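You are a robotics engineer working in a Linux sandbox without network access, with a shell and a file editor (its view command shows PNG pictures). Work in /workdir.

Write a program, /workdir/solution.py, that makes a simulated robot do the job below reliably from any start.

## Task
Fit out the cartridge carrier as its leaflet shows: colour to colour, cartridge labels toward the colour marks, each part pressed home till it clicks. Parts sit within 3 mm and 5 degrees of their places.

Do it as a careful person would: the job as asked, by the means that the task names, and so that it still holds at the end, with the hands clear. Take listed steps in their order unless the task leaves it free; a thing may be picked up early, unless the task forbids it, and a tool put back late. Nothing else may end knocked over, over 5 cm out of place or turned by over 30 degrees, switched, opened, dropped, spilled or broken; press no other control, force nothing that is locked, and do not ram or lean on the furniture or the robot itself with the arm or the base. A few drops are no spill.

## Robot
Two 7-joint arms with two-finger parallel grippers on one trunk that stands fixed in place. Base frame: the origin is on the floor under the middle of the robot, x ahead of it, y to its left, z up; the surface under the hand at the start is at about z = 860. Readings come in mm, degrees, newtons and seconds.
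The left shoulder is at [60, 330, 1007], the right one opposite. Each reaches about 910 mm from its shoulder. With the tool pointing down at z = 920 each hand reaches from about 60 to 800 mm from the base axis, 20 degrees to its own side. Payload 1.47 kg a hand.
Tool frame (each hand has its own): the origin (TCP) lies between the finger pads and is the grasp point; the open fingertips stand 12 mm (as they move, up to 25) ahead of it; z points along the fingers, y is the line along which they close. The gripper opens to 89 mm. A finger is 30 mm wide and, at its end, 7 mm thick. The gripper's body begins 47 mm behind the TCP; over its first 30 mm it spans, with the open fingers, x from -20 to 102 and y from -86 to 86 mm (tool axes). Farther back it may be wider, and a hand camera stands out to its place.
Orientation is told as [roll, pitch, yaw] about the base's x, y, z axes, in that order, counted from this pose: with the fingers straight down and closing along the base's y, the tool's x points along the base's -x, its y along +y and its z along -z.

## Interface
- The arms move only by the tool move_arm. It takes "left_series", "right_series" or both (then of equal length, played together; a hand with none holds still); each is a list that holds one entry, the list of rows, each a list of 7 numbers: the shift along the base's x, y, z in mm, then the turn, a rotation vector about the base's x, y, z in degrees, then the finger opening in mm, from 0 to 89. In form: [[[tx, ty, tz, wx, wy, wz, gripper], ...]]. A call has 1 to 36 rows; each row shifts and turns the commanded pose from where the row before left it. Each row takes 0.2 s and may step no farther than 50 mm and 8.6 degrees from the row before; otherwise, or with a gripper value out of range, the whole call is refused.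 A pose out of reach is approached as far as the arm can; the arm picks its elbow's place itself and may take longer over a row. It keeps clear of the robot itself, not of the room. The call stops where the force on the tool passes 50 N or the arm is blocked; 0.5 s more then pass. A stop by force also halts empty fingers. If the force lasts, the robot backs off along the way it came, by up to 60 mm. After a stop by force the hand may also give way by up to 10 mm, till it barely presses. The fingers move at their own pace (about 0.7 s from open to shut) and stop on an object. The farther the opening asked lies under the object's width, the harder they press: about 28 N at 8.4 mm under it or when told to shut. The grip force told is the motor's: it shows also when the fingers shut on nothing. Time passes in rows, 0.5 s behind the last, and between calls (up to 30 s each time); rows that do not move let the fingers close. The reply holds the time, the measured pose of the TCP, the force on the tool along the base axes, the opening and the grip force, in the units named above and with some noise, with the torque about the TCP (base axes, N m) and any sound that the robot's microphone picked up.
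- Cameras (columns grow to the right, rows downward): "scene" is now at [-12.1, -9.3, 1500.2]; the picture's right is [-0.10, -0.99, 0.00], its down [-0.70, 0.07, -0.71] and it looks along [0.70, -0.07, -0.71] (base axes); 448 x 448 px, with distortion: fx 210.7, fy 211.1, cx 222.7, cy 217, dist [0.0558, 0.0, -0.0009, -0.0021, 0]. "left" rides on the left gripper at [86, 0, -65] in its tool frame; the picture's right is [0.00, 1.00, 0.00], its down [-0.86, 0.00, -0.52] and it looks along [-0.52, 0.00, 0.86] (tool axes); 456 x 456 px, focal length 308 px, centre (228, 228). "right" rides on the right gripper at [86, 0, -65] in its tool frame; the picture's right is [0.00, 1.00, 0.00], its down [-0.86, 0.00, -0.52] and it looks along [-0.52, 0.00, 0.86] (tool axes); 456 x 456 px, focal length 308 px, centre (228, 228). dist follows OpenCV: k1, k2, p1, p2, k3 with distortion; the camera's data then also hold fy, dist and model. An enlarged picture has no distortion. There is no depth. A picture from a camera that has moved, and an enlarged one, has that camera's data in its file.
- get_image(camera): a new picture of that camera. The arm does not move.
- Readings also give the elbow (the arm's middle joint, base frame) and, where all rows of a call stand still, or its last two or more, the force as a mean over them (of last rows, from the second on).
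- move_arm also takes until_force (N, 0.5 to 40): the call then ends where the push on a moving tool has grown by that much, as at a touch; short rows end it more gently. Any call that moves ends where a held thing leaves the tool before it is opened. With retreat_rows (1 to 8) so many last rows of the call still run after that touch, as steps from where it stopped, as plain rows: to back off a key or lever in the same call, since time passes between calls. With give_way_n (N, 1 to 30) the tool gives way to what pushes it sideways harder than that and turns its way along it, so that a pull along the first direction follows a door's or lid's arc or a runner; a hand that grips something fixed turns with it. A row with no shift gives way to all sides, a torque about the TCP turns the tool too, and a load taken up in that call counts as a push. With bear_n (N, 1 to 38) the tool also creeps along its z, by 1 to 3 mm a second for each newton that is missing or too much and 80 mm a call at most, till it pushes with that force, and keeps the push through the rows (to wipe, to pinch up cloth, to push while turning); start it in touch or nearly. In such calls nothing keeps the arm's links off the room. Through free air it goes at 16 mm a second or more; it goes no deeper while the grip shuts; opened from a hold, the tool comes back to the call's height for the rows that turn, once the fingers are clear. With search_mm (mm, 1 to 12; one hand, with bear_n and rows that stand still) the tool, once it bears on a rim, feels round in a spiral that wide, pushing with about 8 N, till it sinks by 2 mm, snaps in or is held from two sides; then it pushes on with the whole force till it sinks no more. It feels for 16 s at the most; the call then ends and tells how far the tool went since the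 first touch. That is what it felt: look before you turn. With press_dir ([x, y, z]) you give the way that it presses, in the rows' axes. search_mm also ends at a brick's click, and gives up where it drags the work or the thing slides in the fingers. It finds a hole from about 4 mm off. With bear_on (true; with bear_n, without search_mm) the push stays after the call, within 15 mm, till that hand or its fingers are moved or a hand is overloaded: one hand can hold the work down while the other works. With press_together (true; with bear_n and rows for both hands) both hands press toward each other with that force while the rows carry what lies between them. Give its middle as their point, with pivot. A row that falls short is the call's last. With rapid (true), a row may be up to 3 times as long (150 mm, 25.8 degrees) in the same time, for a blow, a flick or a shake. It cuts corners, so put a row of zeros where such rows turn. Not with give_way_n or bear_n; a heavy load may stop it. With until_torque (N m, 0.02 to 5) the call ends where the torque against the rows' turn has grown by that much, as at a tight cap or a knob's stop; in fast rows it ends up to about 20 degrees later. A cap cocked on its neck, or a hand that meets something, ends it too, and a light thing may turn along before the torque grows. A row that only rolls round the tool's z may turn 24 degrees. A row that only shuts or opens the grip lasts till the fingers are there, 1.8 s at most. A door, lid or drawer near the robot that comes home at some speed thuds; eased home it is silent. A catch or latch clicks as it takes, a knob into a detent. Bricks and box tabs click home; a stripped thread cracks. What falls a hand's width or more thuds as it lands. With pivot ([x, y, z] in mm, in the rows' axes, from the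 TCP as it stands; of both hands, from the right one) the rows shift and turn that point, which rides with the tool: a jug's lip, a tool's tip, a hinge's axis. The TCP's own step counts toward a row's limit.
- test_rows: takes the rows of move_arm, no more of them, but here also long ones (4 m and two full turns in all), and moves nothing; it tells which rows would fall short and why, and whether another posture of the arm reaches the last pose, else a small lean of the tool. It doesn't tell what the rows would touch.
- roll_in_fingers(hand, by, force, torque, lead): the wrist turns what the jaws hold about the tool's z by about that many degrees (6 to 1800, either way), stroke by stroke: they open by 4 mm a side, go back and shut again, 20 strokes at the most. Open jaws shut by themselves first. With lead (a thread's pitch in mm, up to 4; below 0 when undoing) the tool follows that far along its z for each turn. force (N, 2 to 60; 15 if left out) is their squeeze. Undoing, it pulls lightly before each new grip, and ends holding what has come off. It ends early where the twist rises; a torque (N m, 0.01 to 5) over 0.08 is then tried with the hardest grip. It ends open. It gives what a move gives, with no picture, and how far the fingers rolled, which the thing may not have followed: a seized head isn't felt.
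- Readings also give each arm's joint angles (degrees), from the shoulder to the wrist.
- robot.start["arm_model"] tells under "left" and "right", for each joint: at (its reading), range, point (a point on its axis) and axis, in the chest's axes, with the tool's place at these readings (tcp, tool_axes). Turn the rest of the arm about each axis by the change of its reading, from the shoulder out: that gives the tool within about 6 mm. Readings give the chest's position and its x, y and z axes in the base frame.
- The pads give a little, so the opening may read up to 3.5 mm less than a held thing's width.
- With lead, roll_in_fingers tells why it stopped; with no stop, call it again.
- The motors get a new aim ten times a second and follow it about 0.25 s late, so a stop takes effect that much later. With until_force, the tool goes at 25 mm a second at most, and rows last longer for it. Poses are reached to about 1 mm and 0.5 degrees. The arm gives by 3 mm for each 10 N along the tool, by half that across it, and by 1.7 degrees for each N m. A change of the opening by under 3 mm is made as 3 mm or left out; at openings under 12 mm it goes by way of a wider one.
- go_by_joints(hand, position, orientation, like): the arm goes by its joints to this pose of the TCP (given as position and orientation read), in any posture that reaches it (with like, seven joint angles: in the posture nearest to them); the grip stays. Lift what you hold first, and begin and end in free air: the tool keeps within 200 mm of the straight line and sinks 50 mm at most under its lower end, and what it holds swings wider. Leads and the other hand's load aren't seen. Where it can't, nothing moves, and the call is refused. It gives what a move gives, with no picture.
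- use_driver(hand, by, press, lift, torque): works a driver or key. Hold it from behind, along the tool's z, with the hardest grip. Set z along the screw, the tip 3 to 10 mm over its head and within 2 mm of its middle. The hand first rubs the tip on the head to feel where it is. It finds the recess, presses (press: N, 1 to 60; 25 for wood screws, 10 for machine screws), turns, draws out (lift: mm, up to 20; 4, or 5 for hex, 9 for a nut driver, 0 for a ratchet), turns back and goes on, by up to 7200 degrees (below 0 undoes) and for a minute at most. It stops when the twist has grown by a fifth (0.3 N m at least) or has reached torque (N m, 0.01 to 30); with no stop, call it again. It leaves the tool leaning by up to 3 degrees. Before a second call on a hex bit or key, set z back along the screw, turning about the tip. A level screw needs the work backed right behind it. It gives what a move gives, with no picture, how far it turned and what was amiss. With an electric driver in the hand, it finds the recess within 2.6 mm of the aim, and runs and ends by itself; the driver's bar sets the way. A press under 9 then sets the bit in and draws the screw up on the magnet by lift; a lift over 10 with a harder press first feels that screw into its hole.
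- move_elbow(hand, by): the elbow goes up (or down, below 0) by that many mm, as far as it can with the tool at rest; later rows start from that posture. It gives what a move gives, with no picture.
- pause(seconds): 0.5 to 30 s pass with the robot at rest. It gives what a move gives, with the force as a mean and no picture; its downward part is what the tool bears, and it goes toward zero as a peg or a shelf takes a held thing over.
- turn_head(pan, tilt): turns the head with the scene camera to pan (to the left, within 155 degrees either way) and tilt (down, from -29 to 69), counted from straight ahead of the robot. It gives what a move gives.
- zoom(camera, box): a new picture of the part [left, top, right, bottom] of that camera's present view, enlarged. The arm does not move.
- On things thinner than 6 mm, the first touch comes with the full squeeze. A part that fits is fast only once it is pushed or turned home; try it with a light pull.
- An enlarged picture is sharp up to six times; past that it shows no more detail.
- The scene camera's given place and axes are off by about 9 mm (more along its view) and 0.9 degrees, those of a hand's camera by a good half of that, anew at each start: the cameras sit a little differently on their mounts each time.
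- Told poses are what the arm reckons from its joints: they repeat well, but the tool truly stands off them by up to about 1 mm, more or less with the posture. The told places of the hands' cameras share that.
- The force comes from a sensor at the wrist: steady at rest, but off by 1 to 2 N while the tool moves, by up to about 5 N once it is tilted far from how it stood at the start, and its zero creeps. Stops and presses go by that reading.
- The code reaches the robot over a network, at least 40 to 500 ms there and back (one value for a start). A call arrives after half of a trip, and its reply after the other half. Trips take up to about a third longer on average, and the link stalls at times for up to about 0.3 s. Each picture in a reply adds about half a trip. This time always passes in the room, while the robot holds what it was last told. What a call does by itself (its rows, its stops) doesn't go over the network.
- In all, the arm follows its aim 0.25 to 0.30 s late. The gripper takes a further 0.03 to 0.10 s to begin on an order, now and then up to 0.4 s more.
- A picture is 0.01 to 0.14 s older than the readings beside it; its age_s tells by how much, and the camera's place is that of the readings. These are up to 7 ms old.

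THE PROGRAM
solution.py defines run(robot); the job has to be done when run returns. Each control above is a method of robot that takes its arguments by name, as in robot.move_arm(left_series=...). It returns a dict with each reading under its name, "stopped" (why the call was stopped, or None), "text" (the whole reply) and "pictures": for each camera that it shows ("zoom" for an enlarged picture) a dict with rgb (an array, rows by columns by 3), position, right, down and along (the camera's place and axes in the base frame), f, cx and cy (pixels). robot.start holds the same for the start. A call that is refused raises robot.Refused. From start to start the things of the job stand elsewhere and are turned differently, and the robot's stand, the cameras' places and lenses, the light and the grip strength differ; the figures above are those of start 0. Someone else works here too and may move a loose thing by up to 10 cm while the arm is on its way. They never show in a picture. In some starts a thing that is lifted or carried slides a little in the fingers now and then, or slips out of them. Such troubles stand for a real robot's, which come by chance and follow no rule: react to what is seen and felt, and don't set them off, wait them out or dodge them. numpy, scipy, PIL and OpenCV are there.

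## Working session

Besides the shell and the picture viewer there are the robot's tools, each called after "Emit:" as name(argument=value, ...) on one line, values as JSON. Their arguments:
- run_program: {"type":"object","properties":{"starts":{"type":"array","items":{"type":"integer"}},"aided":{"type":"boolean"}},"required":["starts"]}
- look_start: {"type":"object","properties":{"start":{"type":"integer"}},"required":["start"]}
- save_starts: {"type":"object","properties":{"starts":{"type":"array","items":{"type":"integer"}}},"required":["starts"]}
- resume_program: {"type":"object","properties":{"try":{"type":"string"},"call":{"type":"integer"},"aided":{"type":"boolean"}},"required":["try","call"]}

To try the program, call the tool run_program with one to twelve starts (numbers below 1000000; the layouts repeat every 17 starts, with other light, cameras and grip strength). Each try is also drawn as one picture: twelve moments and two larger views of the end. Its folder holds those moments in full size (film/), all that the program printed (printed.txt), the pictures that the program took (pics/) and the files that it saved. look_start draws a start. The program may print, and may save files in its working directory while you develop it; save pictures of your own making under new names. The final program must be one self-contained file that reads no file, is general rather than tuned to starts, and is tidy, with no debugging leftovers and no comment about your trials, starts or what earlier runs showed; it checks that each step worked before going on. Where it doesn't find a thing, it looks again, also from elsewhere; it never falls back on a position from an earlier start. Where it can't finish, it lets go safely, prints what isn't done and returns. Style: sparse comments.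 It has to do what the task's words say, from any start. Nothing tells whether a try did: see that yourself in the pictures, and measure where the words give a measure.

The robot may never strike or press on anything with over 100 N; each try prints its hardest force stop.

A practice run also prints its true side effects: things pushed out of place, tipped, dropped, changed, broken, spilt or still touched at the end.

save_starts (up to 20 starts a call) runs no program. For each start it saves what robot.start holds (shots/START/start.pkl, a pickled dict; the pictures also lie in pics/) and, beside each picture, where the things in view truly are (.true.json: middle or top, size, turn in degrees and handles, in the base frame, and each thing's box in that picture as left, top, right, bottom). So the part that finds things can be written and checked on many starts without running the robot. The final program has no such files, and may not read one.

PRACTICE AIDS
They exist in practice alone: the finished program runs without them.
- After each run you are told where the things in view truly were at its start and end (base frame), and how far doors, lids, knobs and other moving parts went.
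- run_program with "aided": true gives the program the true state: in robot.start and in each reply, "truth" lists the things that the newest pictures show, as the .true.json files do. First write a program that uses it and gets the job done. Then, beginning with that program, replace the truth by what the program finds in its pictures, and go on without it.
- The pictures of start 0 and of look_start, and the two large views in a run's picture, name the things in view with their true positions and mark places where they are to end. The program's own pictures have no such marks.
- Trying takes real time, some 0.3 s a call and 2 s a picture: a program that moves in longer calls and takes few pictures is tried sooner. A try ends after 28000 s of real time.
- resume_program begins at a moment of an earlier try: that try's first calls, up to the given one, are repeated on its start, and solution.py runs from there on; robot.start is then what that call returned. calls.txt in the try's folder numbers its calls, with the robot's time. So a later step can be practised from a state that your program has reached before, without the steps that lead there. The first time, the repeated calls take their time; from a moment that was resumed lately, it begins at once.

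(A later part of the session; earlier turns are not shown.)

```bash
cd /workdir && wc -l src/*.py dev/*.py && cat dev/new_tumbled.py && cat dev/tum2.py
```

```text
   192 src/10_geom.py
   120 src/20_models.py
   200 src/30_fit.py
   329 src/40_find.py
    96 src/45_bench.py
   177 src/50_arm.py
   338 src/60_plan.py
   384 src/70_job.py
    18 dev/aim_test.py
    45 dev/base.py
    11 dev/cal.py
    12 dev/cal28.py
    15 dev/cal29.py
    16 dev/cal30.py
     4 dev/cal31.py
    13 dev/cal32.py
    28 dev/cal33.py
     8 dev/cal34.py
     6 dev/cal35.py
    20 dev/cal36.py
    24 dev/cases.py
    43 dev/collect.py
    45 dev/collect2.py
   125 dev/debug.py
    13 dev/flip.py
    23 dev/held_test.py
    18 dev/hover_test.py
    27 dev/inject.py
    31 dev/inspect_test.py
     5 dev/k1.py
    55 dev/kin.py
    34 dev/layout_test.py
    38 dev/measure.py
    18 dev/mine.py
     7 dev/mont.py
   116 dev/new_tumbled.py
    10 dev/pics.py
     9 dev/pl2.py
    23 dev/pl3.py
    33 dev/plan_test.py
    10 dev/shove_test.py
     5 dev/show.py
     4 dev/show2.py
    17 dev/survey_test.py
    28 dev/tools.py
    21 dev/trap.py
     9 dev/tt2.py
    18 dev/tum2.py
    17 dev/tumble_test.py
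  2858 total
def entry(self, eye, P, grow=-0.05):
    """How far along the lines of sight to the points P this shape begins, as a share of their length."""
    D = P - eye
    D[np.abs(D) < 1e-9] = 1e-9
    a, b = (self.lo - grow - eye) / D[:, None], (self.hi + grow - eye) / D[:, None]
    enter, leave = [np.minimum(a, b).max(2)], [np.maximum(a, b).min(2)]
    for x, y, z0, z1, r0, r1 in self.cones:
        o = eye[:2] - [x, y]
        qa, qb = (D[:, :2] ** 2).sum(1), D[:, :2] @ o
        root = np.sqrt(np.maximum(qb ** 2 - qa * (o @ o - (min(r0, r1) + grow) ** 2), 0))
        a, b = (z0 - grow - eye[2]) / D[:, 2], (z1 + grow - eye[2]) / D[:, 2]
        enter.append(np.maximum((-qb - root) / qa, np.minimum(a, b)))
        leave.append(np.minimum((-qb + root) / qa, np.maximum(a, b)))
    enter, leave = np.column_stack(enter), np.column_stack(leave)
    return np.where((enter < leave) & (leave > 0), enter, 1).min(1, initial=1)
Shape.entry = entry
PAR = dict(sat=0.10, known=0.6, base=0.3, colour=0.5, n0=20000, n1=400, rounds=40, sink=1.5, float=20, inner=0.5, tol=3.0)

class Sight:
    """A picture prepared for trying many poses of a part: its edges by direction, and how high known things reach."""
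    WAYS = np.array([(np.cos(t), np.sin(t)) for t in np.arange(8) * np.pi / 8])

    def __init__(self, view, like, others, near):
        self.view, self.like, self.k = view, like, view.scale(near)
        size = like.shape
        ends = view.on_plane(square(np.arange(1, size[1], 3), np.arange(1, size[0], 3))[..., :2].reshape(-1, 2), near[2] - 100)
        eye = view.T[:3, 3]
        share = np.min([s.entry(apply(inverse(T), eye), apply(inverse(T), ends))
                        for s, T in [(fingers(view.opening), view.tool), *others]], 0)
        self.top = cv2.resize(np.float32(eye[2] + share * (ends[:, 2] - eye[2])).reshape(size[0] // 3, -1), size[::-1], interpolation=cv2.INTER_NEAREST)
        img = view.softened(0.3 * self.k)
        dy, dx = np.gradient(img, axis=(0, 1))
        step = np.array([norm(dx * s - dy * c) for c, s in self.WAYS]) * (0.3 * self.k + 1.0) * 2.5 / 1.7
        step *= step > 0.9 * step.max(0)
        usual = np.zeros(step.shape, np.uint8)
        for shape, T in others:
            uv, n = view.normals(view.outline(shape, T, others), T)
            for (u, v), way in zip(np.int32(uv + 0.5), np.abs(np.c_[n[:, 1], -n[:, 0]] @ self.WAYS.T)):
                for i in np.flatnonzero(way > 0.9):
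                    cv2.circle(usual[i], (u, v), int(1.3 * self.k + 1), 1, -1)
        self.edges = np.float32(np.minimum(step / PAR['sat'], 1) * (1 - PAR['known'] * usual))

    def spread(self, mm):
        r = max(int(mm * self.k), 1)
        disc = cv2.getStructuringElement(cv2.MORPH_ELLIPSE, (2 * r + 1,) * 2)
        self.maps = np.array([cv2.GaussianBlur(cv2.dilate(e, disc), (0, 0), r / 2) for e in self.edges])

    def support(self, E, R, p):
        v = self.view
        A = np.float32(v.T[:3, :3].T @ R).transpose(0, 2, 1)
        c = np.float32((p - v.T[:3, 3]) @ v.T[:3, :3])[:, None]
        P = E[:, :3] @ A + c
        ray = P[..., :2] / P[..., 2:]
        eye = -(c @ A.transpose(0, 2, 1))[:, 0]
        f1, f2 = (eye @ E[:, i:i + 3].T > (E[:, :3] * E[:, i:i + 3]).sum(1) for i in (6, 9))
        D = E[:, 3:6] @ A
        D = D[..., :2] - ray * D[..., 2:]
        way = np.int32(np.arctan2(D[..., 1], D[..., 0]) * (8 / np.pi) + 8.5) & 7
        size = len(self.top) - 1
        u, w = np.moveaxis(np.clip(np.int32(ray * v.f + v.c + 0.5), 0, size), -1, 0)
        z = np.float32(R[:, 2]) @ E[:, :3].T + p[:, 2:]
        shown = (z > self.top[w, u] - 1) & (u > 0) & (w > 0) & (u < size) & (w < size)
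        weight = (f1 ^ f2) + PAR['inner'] * (f1 & f2)
        edge = ((self.maps[way, w, u] - PAR['base']) * weight * shown).sum(1) / weight.sum(1)
        Q = (E[:, :3] - 1.5 * (E[:, 6:9] + E[:, 9:12])) @ A + c
        u, w = np.moveaxis(np.clip(np.int32(Q[..., :2] / Q[..., 2:] * v.f + v.c + 0.5), 0, size), -1, 0)
        return edge + PAR['colour'] * (self.like[w, u] * (z > self.top[w, u] - 1) * (u > 0) * (w > 0)).mean(1)


class Tumbled2(Tumbled):
    def recognise(self, near, radius, levels):
        part, random = self.part, np.random.default_rng(0)
        near = np.r_[near[:2], min(levels) + 20]
        self.sights = sights = [Sight(v, like, self.others, near) for v, like in zip(self.views, self.like)]
        E = part.shape.edges[:len(part.shape.edges)]
        E = E[norm(E[:, 6:9] - E[:, 9:12]) > 0.1]
        E = np.float32(E[np.int32(np.linspace(0, len(E) - 1, 90))] - np.r_[part.middle, [0] * 10])
        relief, corner = np.full((500, 500), min(levels), np.float32), near[:2] - 250
        for hull in sorted((apply(T, h) for s, T in self.others for h in s.hulls), key=lambda h: h[:, 2].max()):
            cv2.fillConvexPoly(relief, cv2.convexHull(np.int32((hull[:, :2] - corner) * 4)), hull[:, 2].max(), shift=2)
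        low, high = cv2.erode(relief, np.ones((3, 3))), cv2.dilate(relief, np.ones((5, 5)))

        def heights(ground, R, p):
            P = E[:, :3] @ np.float32(R).transpose(0, 2, 1) + np.float32(p)[:, None]
            i = np.clip(np.int32(P[..., :2] - corner + 0.5), 0, 499)
            return P[..., 2] - ground[i[..., 1], i[..., 0]]

        def merit(R, p):
            sunk = np.clip(-heights(low, R, p) / 3 - 0.3, 0, 1).mean(1)
            afloat = np.maximum(heights(high, R, p).min(1) - 2, 0)
            return np.mean([s.support(E, R, p) for s in sights], 0) - PAR['sink'] * sunk - afloat / PAR['float']

        n = PAR['n0']
        tilt = random.normal(size=(n, 3)) * random.choice([0, 30], (n, 1)) * (random.random((n, 3)) < 0.5)
        cube = Rotation.create_group('O')[random.integers(24, size=n)]
        R = (Rotation.from_rotvec(random.uniform(0, 360, (n, 1)) * Z, degrees=True) * cube * Rotation.from_rotvec(tilt, degrees=True)).as_matrix()
        p = near + random.uniform(-radius, radius, (n, 3)) * [1, 1, 0]
        p[:, 2] -= np.partition(heights(low, R, p), 1)[:, 1]
        for mm, keep in ((PAR['tol'], PAR['n1']), (1.6, PAR['n1'] // 4), (0.7, 40)):
            for s in sights:
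                s.spread(mm)
            score = np.concatenate([merit(R[i:i + 2000], p[i:i + 2000]) for i in range(0, len(p), 2000)])
            best = np.argsort(-score)[:keep]
            R, p, score = R[best], p[best], score[best]
            for _ in range(PAR['rounds']):
                x = random.normal(size=(keep, 6)) * (random.random((keep, 6)) < 0.5) * mm * np.repeat([1, 120 / part.size.max()], 3)
                S, q = Rotation.from_rotvec(x[:, 3:], degrees=True).as_matrix() @ R, p + x[:, :3]
                new = merit(S, q)
                better = new > score
                R[better], p[better], score[better] = S[better], q[better], new[better]
        i = score.argmax()
        T = frame(R[i], p[i] - R[i] @ part.middle)
        fits = [fit(part.shape, part.flipped(T, F), self.views, [1, 1, 1, 3, 3, 3], self.others, (1.2, 1.2, 0.8, 0.8))[0] for F in HALF_TURNS]
        M = np.array([U @ frame(None, part.middle) for U in fits]); m = merit(M[:, :3, :3], M[:, :3, 3])
        self.info = score[i], m
        return max(((a + 0.8 * self.detail(U), U) for a, U in zip(m, fits)), key=first)
exec(open('/workdir/dev/new_tumbled.py').read()) if 'Sight' not in globals() else 0
args=[a for a in sys.argv[1:] if '=' not in a]
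for a in sys.argv[1:]:
    if '=' in a: PAR[a.split('=')[0]]=eval(a.split('=')[1])
cases=load('dev/cases.pkl'); ims=[]; ok=0; ids=[int(a) for a in args] or range(len(cases))
for k in ids:
    run,ps,name,kind,t=cases[k]; vs=[VV(run,i) for i in ps]; b=bench_of(vs[0]); [b.study(v) for v in vs]
    part=next(p for p in b.parts if p.name==name); c=np.array(t['centre'],float); part.T=None
    p=c+([14,-20,0] if kind=='s' else [5,-4,0]); t0=time.time()
    f=globals().get('Tumbled2',Tumbled)(part,vs,b.around(p,part)); s,T=f.recognise(p,50 if kind=='s' else 22,b.levels(p,12))
    e=norm(c-apply(T,Z*part.size[2]/2)); tilt=np.degrees(np.arccos(np.clip(T[2,2],-1,1))); good=e<3.5 and abs(tilt-t.get('tilt',0))<10; ok+=good
    print(k,name,kind,'%.2f'%s,'e%.1f'%e,'%.0f/%s'%(tilt,t.get('tilt')),'' if good else 'BAD','%.0fs'%(time.time()-t0),flush=True)
    if len(ids)<=4:
      for v in vs:
        r=int(50*v.scale(c)); x,y=np.int32(v.project(c))
        ims.append(cv2.resize(cv2.copyMakeBorder(draw(v,[(part.shape,T)],2,b.around(p,part)),2*r,2*r,2*r,2*r,0)[max(y,0)*2:(y+2*r)*2,max(x,0)*2:(x+2*r)*2],(330,330)))
print(ok,'of',len(ids))
if ims: mont(ims,'/workdir/m.png',3)
```

```bash
cd /workdir && cat src/10_geom.py src/20_models.py
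```

```text
"""Fits out the cartridge carrier: print head, strip sensor, cartridges, tube connectors, clamp bar.

The parts are found with the hand cameras, stood up where they lie flat, aimed by sight and pressed till they click.
Lengths are in mm, angles in degrees, and poses are 4 x 4 matrices in the base frame."""
import copy
from functools import cached_property, lru_cache
from itertools import permutations

import cv2
import numpy as np
from scipy.optimize import least_squares
from scipy.spatial.transform import Rotation

X, Y, Z = np.eye(3)
DOWN = np.diag([-1.0, 1.0, -1.0])
CORNERS = np.array(list(np.ndindex(2, 2, 2)), bool)


# ---------------------------------------------------------------- geometry

def frame(R=None, p=(0, 0, 0)):
    T = np.eye(4)
    if R is not None:
        T[:3, :3] = R
    T[:3, 3] = p
    return T


def inverse(T):
    return frame(T[:3, :3].T, -T[:3, :3].T @ T[:3, 3])


def apply(T, P):
    return np.asarray(P, float) @ T[:3, :3].T + T[:3, 3]


def turn(axis, degrees=1.0):
    return Rotation.from_rotvec(np.asarray(axis, float) * degrees, degrees=True).as_matrix()


def turn_between(Ra, Rb):
    return Rotation.from_matrix(Rb[:3, :3] @ Ra[:3, :3].T).as_rotvec(degrees=True)


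def shifted(T, d):
    return frame(T[:3, :3], T[:3, 3] + d)


def nudged(T, x):
    """T shifted by x[:3] mm and turned by x[3:] degrees about its own origin, in base axes."""
    return frame(turn(x[3:6]) @ T[:3, :3], T[:3, 3] + x[:3])


def gap(A, B):
    return np.r_[B[:3, 3] - A[:3, 3], turn_between(A, B)]


def norm(v):
    return np.linalg.norm(v, axis=-1)


def unit(v):
    return v / np.maximum(norm(v), 1e-9)[..., None]


def first(pair):
    return pair[0]


def square(xs, ys=None, z=0):
    """A level grid of points, rows along y."""
    return np.stack(np.meshgrid(xs, xs if ys is None else ys, [z]), -1)[:, :, 0]


def tool_axes(yaw=0.0, pitch=0.0, roll=0.0):
    return Rotation.from_euler('xyz', [roll, pitch, yaw], degrees=True).as_matrix() @ DOWN


class Shape:
    """Boxes (x0, x1, y0, y1, z0, z1), upright cones (x, y, z0, z1, r0, r1) and painted rectangles."""

    def __init__(self, boxes=(), cones=(), paint=(), bevel=0.0, step=1.5, pale=False):
        b = np.array(boxes, float).reshape(-1, 3, 2)
        self.lo, self.hi = b.min(2), b.max(2)
        self.cones = np.array(cones, float).reshape(-1, 6)
        self.paint, self.bevel, self.step, self.pale = paint, bevel, step, pale
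        self.colour = 'white' if pale else None
        ring = np.array([[np.cos(t), np.sin(t), 0] for t in np.arange(12) * np.pi / 6])
        self.hulls = [np.where(CORNERS, hi, lo) for lo, hi in zip(self.lo, self.hi)]
        self.hulls += [np.r_[[x, y, z0] + r0 * ring, [x, y, z1] + r1 * ring] for x, y, z0, z1, r0, r1 in self.cones]
        self.corners = np.vstack(self.hulls)

    @cached_property
    def skin(self):
        """Points all over the surface."""
        P, step = self.hulls[len(self.lo):], 3 * max(self.step, 1.2)
        for lo, hi in zip(self.lo, self.hi):
            axes = [np.linspace(a, b, int((b - a) / step) + 2) for a, b in zip(lo, hi)]
            grid = np.stack(np.meshgrid(*axes), -1).reshape(-1, 3)
            P.append(grid[((grid == lo) | (grid == hi)).any(1)])
        P = np.vstack(P)
        return P[self.depth(P) > -0.1]

    def depth(self, P):
        """Distance from the surface, below zero inside."""
        q = np.maximum(self.lo - P[:, None], P[:, None] - self.hi)
        d = [norm(np.maximum(q, 0)) + np.minimum(q.max(2), 0)]
        for x, y, z0, z1, r0, r1 in self.cones:
            r = np.interp(P[:, 2], [z0, z1], [r0, r1])
            q = np.c_[norm(P[:, :2] - [x, y]) - r, np.maximum(z0 - P[:, 2], P[:, 2] - z1)]
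            d.append((norm(np.maximum(q, 0)) + np.minimum(q.max(1), 0))[:, None])
        return np.hstack(d).min(1)

    def hides(self, eye, P, grow=-0.05):
        """Which of the points P this shape hides from the eye."""
        D = P - eye
        D[np.abs(D) < 1e-9] = 1e-9
        a, b = (self.lo - grow - eye) / D[:, None], (self.hi + grow - eye) / D[:, None]
        enter, leave = np.minimum(a, b).max(2), np.maximum(a, b).min(2)
        hit = ((enter < leave) & (enter < 1) & (leave > 0)).any(1)
        for x, y, z0, z1, r0, r1 in self.cones:
            o = eye[:2] - [x, y]
            qa, qb = (D[:, :2] ** 2).sum(1), D[:, :2] @ o
            disc = qb ** 2 - qa * (o @ o - (min(r0, r1) + grow) ** 2)
            root = np.sqrt(np.maximum(disc, 0))
            a, b = (z0 - grow - eye[2]) / D[:, 2], (z1 + grow - eye[2]) / D[:, 2]
            enter = np.maximum((-qb - root) / qa, np.minimum(a, b))
            leave = np.minimum((-qb + root) / qa, np.maximum(a, b))
            hit |= (disc > 0) & (enter < leave) & (enter < 1) & (leave > 0)
        return hit

    @cached_property
    def edges(self):
        """Rows of point, direction, the two faces' normals and bevel."""
        rows = []

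        def line(a, b, n1, n2, bevel):
            n = max(1, int((norm(b - a) - 1) / self.step))
            for s in (np.arange(n) + 1) / (n + 1):
                rows.append(np.r_[a + s * (b - a), unit(b - a), n1, n2, bevel])

        for lo, hi in zip(self.lo, self.hi):
            for i, j, m in ((0, 1, 2), (1, 2, 0), (2, 0, 1)):
                for sj, sm in ((-1, -1), (-1, 1), (1, -1), (1, 1)):
                    a = lo.copy()
                    a[j], a[m] = (lo, hi)[sj > 0][j], (lo, hi)[sm > 0][m]
                    n1, n2 = sj * np.eye(3)[j], sm * np.eye(3)[m]
                    line(a, a + (hi - lo) * np.eye(3)[i], n1, n2, self.bevel)
        for x, y, z0, z1, r0, r1 in self.cones:
            for z, r, cap in ((z0, r0, -Z), (z1, r1, Z)):
                for t in np.linspace(0, 2 * np.pi, max(12, int(6.3 * r / self.step)), endpoint=False):
                    out = np.array([np.cos(t), np.sin(t), 0])
                    side = unit(out + Z * (r0 - r1) / (z1 - z0))
                    rows.append(np.r_[[x, y, z] + r * out, np.cross(Z, out), side, cap, 0])
        E = np.array(rows)
        free = [self.depth(E[:, :3] + 0.2 * E[:, i:i + 3] - 0.1 * E[:, j:j + 3]) > 0
                for i, j in ((6, 9), (9, 6))]
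        rows = list(E[free[0] & free[1]])
        for corners, n in self.paint:
            corners = np.array(corners, float)
            for a, b in zip(corners, np.roll(corners, 1, 0)):
                line(a, b, n, n, 0)
        return np.array(rows)

    def outline(self, eye):
        """The edge points seen from the eye: point, direction, outward normal, on the silhouette, of a lit top."""
        E = self.edges
        P, D, n1, n2 = E[:, :3], E[:, 3:6], E[:, 6:9], E[:, 9:12]
        v = unit(eye - P)
        f1, f2 = (n1 * v).sum(1), (n2 * v).sum(1)
        rim = (f1 > 0) != (f2 > 0)
        out = unit(np.cross(D, v))
        out *= np.sign((out * (n1 + n2)).sum(1))[:, None]
        P = P + E[:, 12:13] * (np.where(rim[:, None], out, unit(n1 + n2)) - n1 - n2)
        keep = (np.maximum(f1, f2) > 0.02) & (rim | (np.minimum(f1, f2) > 0.08))
        lit = self.pale & (np.maximum(n1[:, 2], n2[:, 2]) > 0.9)
        out = np.where(rim[:, None], out, (n1 + n2) * [1, 1, 0])
        rows = [np.c_[P, D, out, rim, lit][keep]]
        probe = [(E[:, :3] + 0.05 * (n1 + n2))[keep]]
        for x, y, z0, z1, r0, r1 in self.cones:
            o = eye[:2] - [x, y]
            reach = (r0 + (r1 - r0) * (eye[2] - z0) / (z1 - z0)) / max(norm(o), 1e-6)
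            if abs(reach) > 0.97 or z1 - z0 < 2:
                continue
            s = np.linspace(0, 1, int((z1 - z0) / self.step) + 2)[1:-1, None]
            for side in (-1, 1):
                t = np.arctan2(o[1], o[0]) + side * np.arccos(reach)
                n = np.array([np.cos(t), np.sin(t), 0])
                a, b = [x, y, z0] + r0 * n, [x, y, z1] + r1 * n
                rows.append(np.c_[a + s * (b - a), np.tile(np.r_[unit(b - a), n, 1, 0], (len(s), 1))])
                probe.append(a + s * (b - a) + 0.05 * n)
        return np.vstack(rows)[~self.hides(eye, np.vstack(probe))]


# ---------------------------------------------------------------- the hand, the carrier and the parts

def tip(opening):
    """How far the fingertips stand ahead of the TCP."""
    return np.sqrt(55.0 ** 2 - (opening / 2 - 9) ** 2) - 29.9


def fingers(opening):
    t, y = tip(opening), opening / 2
    parts = [(15, 0, 7, 39, 0), (8, 7, 13.5, 52, 9), (8, 3, 20, 56, 38), (15, 5, 24, 90, 42), (8, 5, 60, 90, 52)]
    return Shape([(-w, w, s * (y + a), s * (y + b), t - z0, t - z1) for s in (-1, 1) for w, a, b, z0, z1 in parts])


def finger_lines(opening):
    """The fingers' outline as the hand's camera sees it, in the form of Shape.outline."""
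    lines = [((15.86, 6.85, -6), (15.86, 6.85, -15), -Y), ((15.65, 2.5, -2.72), (15.65, 6.5, -2.72), -X - Z),
             ((10, 0, -1.82), (-10, 0, -1.82), Y), ((-14.32, 0, -7), (-14.32, 0, -33), Y),
             ((6.2, 8.5, -10.22), (6.2, 12, -10.22), -X - Z), ((8.02, 13.78, -19), (8.02, 13.78, -36), -Y)]
    return np.array([np.r_[(p + [0, opening / 2, tip(opening)]) * m, unit(np.subtract(b, a)) * m, n * m, 1, 1]
                     for m in np.array([[1, 1, 1], [1, -1, 1]]) for a, b, n in lines for p in np.linspace(a, b, 12)])


@lru_cache(100)
def hand(opening):
    """The room that the gripper, its camera and the wrist take up."""
    t, y = tip(opening), opening / 2
    steps = [(8.5, 0, 3), (11.5, 3, 7), (14.5, 7, 16), (18.5, 16, 26), (24, 26, 40), (30, 40, 50), (38, 50, 70),
             (53 - opening / 9, 58 + opening / 10, 100)]
    return Shape([(-15, 15, s * y, s * (y + thick), t - a, t - b) for s in (-1, 1) for thick, a, b in steps]
                 + [(-25, 25, -50, 50, -47, -70), (-38, 38, -50, 50, -70, -110), (-56, -30, -18, 18, -79, -116),
                    (25, 104, -22, 22, -47, -100), (-46, 46, -46, 46, -110, -250)])


def walls(x, y, dx, dy, z0, z1, t=3):
    return [(x - dx - t, x - dx, y - dy - t, y + dy + t, z0, z1), (x + dx, x + dx + t, y - dy - t, y + dy + t, z0, z1),
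            (x - dx, x + dx, y - dy - t, y - dy, z0, z1), (x - dx, x + dx, y + dy, y + dy + t, z0, z1)]


# Carrier axes: from the middle of its underside, x away from the colour marks, y toward the black slot.
SLOTS = {'black': 57, 'grey': 32, 'blue': 11, 'pink': -10, 'yellow': -31}
FLOOR, LEDGE, WALL, POST = 3, 20, 39, 64.5
CARRIER = Shape(
    [(-37, 37, -95, 95, 0, FLOOR)] + walls(-5, 15, 25.5, 55.5, FLOOR, WALL)
    + walls(-5, 15, 14.4, 22.4, FLOOR, 9) + walls(-5, -77, 8.4, 10.4, FLOOR, 12)
    + [(x, x + 6, -40.5, 70.5, FLOOR, LEDGE) for x in (-30.5, 14.5)]
    + [(x, x + 6, y - 1, y + 1, LEDGE, 37.5) for x in (-30.5, 14.5) for y in (-20.5, 0.5, 21.5, 42.5)]
    + [(-23, -11, y - 6, y + 6, FLOOR, POST) for y in (-52, 82)],
    [(-17, y, *c) for y in (-52, 82) for c in ((POST, 73, 3, 3), (73, 74, 3, 2))], bevel=0.4, step=2.0, pale=True)

NEST = Shape([(a * 38, a * 43, b * 81, b * 101, 0, 9) for a in (-1, 1) for b in (-1, 1)]
             + [(x, x + 20, b * 96, b * 101, 0, 9) for x in (-43, -10, 23) for b in (-1, 1)]
             + [(38, 43, -10, 10, 0, 9), (26, 36, -58, 92, FLOOR, 15)])
BOARD, BOARD_SIZE, TABLE_TOP = np.array([-25, 15]), np.array([125, 310]), -6
RIM = Shape(walls(*BOARD, *BOARD_SIZE - 4, TABLE_TOP, 3.5, 4))
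NEAR_EDGE = 245
SHELF = Shape([(200, 400, -700, 700, 62, 400)])
SHELF_EDGE = np.linspace([200, -700, 62], [200, 700, 62], 200)

# Parts have the carrier's axes when seated, and their origin in the middle of their underside.
NIPPLE = 13.0
HALF_TURNS = [np.eye(3)] + [turn(a, 180) for a in (X, Y, Z)]


class Part:
    """rests: the ways its body can lie; flips: turns that leave its body's outline as it is."""

    def __init__(self, kind, colour, shape, seat, rests, flips=HALF_TURNS[:1], face=None):
        self.kind, self.colour, self.shape, shape.colour = kind, colour, shape, colour
        self.name = f'{colour} {kind}'
        self.seat, self.rests, self.flips = frame(None, seat), rests, flips
        self.face = face or shape
        self.size = np.ptp(shape.corners, axis=0)
        self.middle = Z * (22 if kind == 'cartridge' else self.size[2] / 2)
        self.small = self.size.max() < 30
        self.T, self.up, self.seated, self.doubted = None, Z, False, None
        self.was, self.sent, self.missed = [], [], []

    def centre(self, T=None):
        return apply(self.T if T is None else T, self.middle)

    def flipped(self, T, R):
        return T @ frame(R, self.middle - R @ self.middle)


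def cartridge(colour):
    t = 13 if colour == 'black' else 9
    body = [(-25, 25, -t, t, 0, 44)]
    shape = Shape(body, [(NIPPLE, 0, 44, 51, 3.5, 3.5), (NIPPLE, 0, 51, 52, 3.5, 2.7)], bevel=0.4)
    return Part('cartridge', colour, shape, (-5, SLOTS[colour], LEDGE), [turn(X, 90), np.eye(3), turn(Y, 90)],
                HALF_TURNS, Shape(body))


def connector(colour):
    steps = (0, 13, 6.5, 6.5), (13, 14, 6.5, 5.7), (14, 18, 2.1, 2.1), (18, 25, 2.9, 1.8)
    return Part('connector', colour, Shape(cones=[(0, 0, *s) for s in steps], step=0.8),
                (NIPPLE - 5, SLOTS[colour], LEDGE + 44), [turn(X, 94), turn(X, 63), np.eye(3)])


def circle(y, z, r):
    return [(r * np.cos(t), y + r * np.sin(t), z) for t in np.arange(16) * np.pi / 8]


def kit():
    """The parts in the leaflet's order."""
    label = [([(-12.2, -20.3, 16), (12.2, -20.3, 16), (12.2, 20.3, 16), (-12.2, 20.3, 16)], Z)]
    dots = [(circle(7.5 * i, 16, 2.3), Z) for i in range(-2, 3)]
    head = Shape([(-14, 14, -22, 22, 0, 16)], paint=label + dots, bevel=0.6)
    seams = [([(s * 8, -10, 16), (s * 8, 10, 16)], s * X) for s in (-1, 1)]
    sensor = Shape([(-8, 8, -10, 10, 0, 16), (-8, -2, -10, 10, 16, 24), (2, 8, -10, 10, 16, 24)],
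                   paint=seams, bevel=0.4, step=1.0)
    holes = [(circle(y, z, 3.5), Z * np.sign(z - 6)) for y in (-67, 67) for z in (0, 12)]
    bar = Shape([(-7, 7, -76, 76, 0, 12)], paint=holes, bevel=0.4, step=2.5)
    return ([Part('head', 'amber', head, (-5, 15, FLOOR), [np.eye(3)],
                  face=Shape([(-12.2, 12.2, -20.3, 20.3, 15, 16)])),
             Part('sensor', 'orange', sensor, (-5, -77, FLOOR), [turn(Y, 90), np.eye(3), turn(X, 90)], HALF_TURNS[:2],
                  Shape([(-8, 8, -10, 10, 0, 24)]))]
            + [cartridge(c) for c in SLOTS] + [connector(c) for c in SLOTS]
            + [Part('bar', 'white', bar, (-17, 15, POST), [np.eye(3)], [np.eye(3), turn(Y, 90)])])
```

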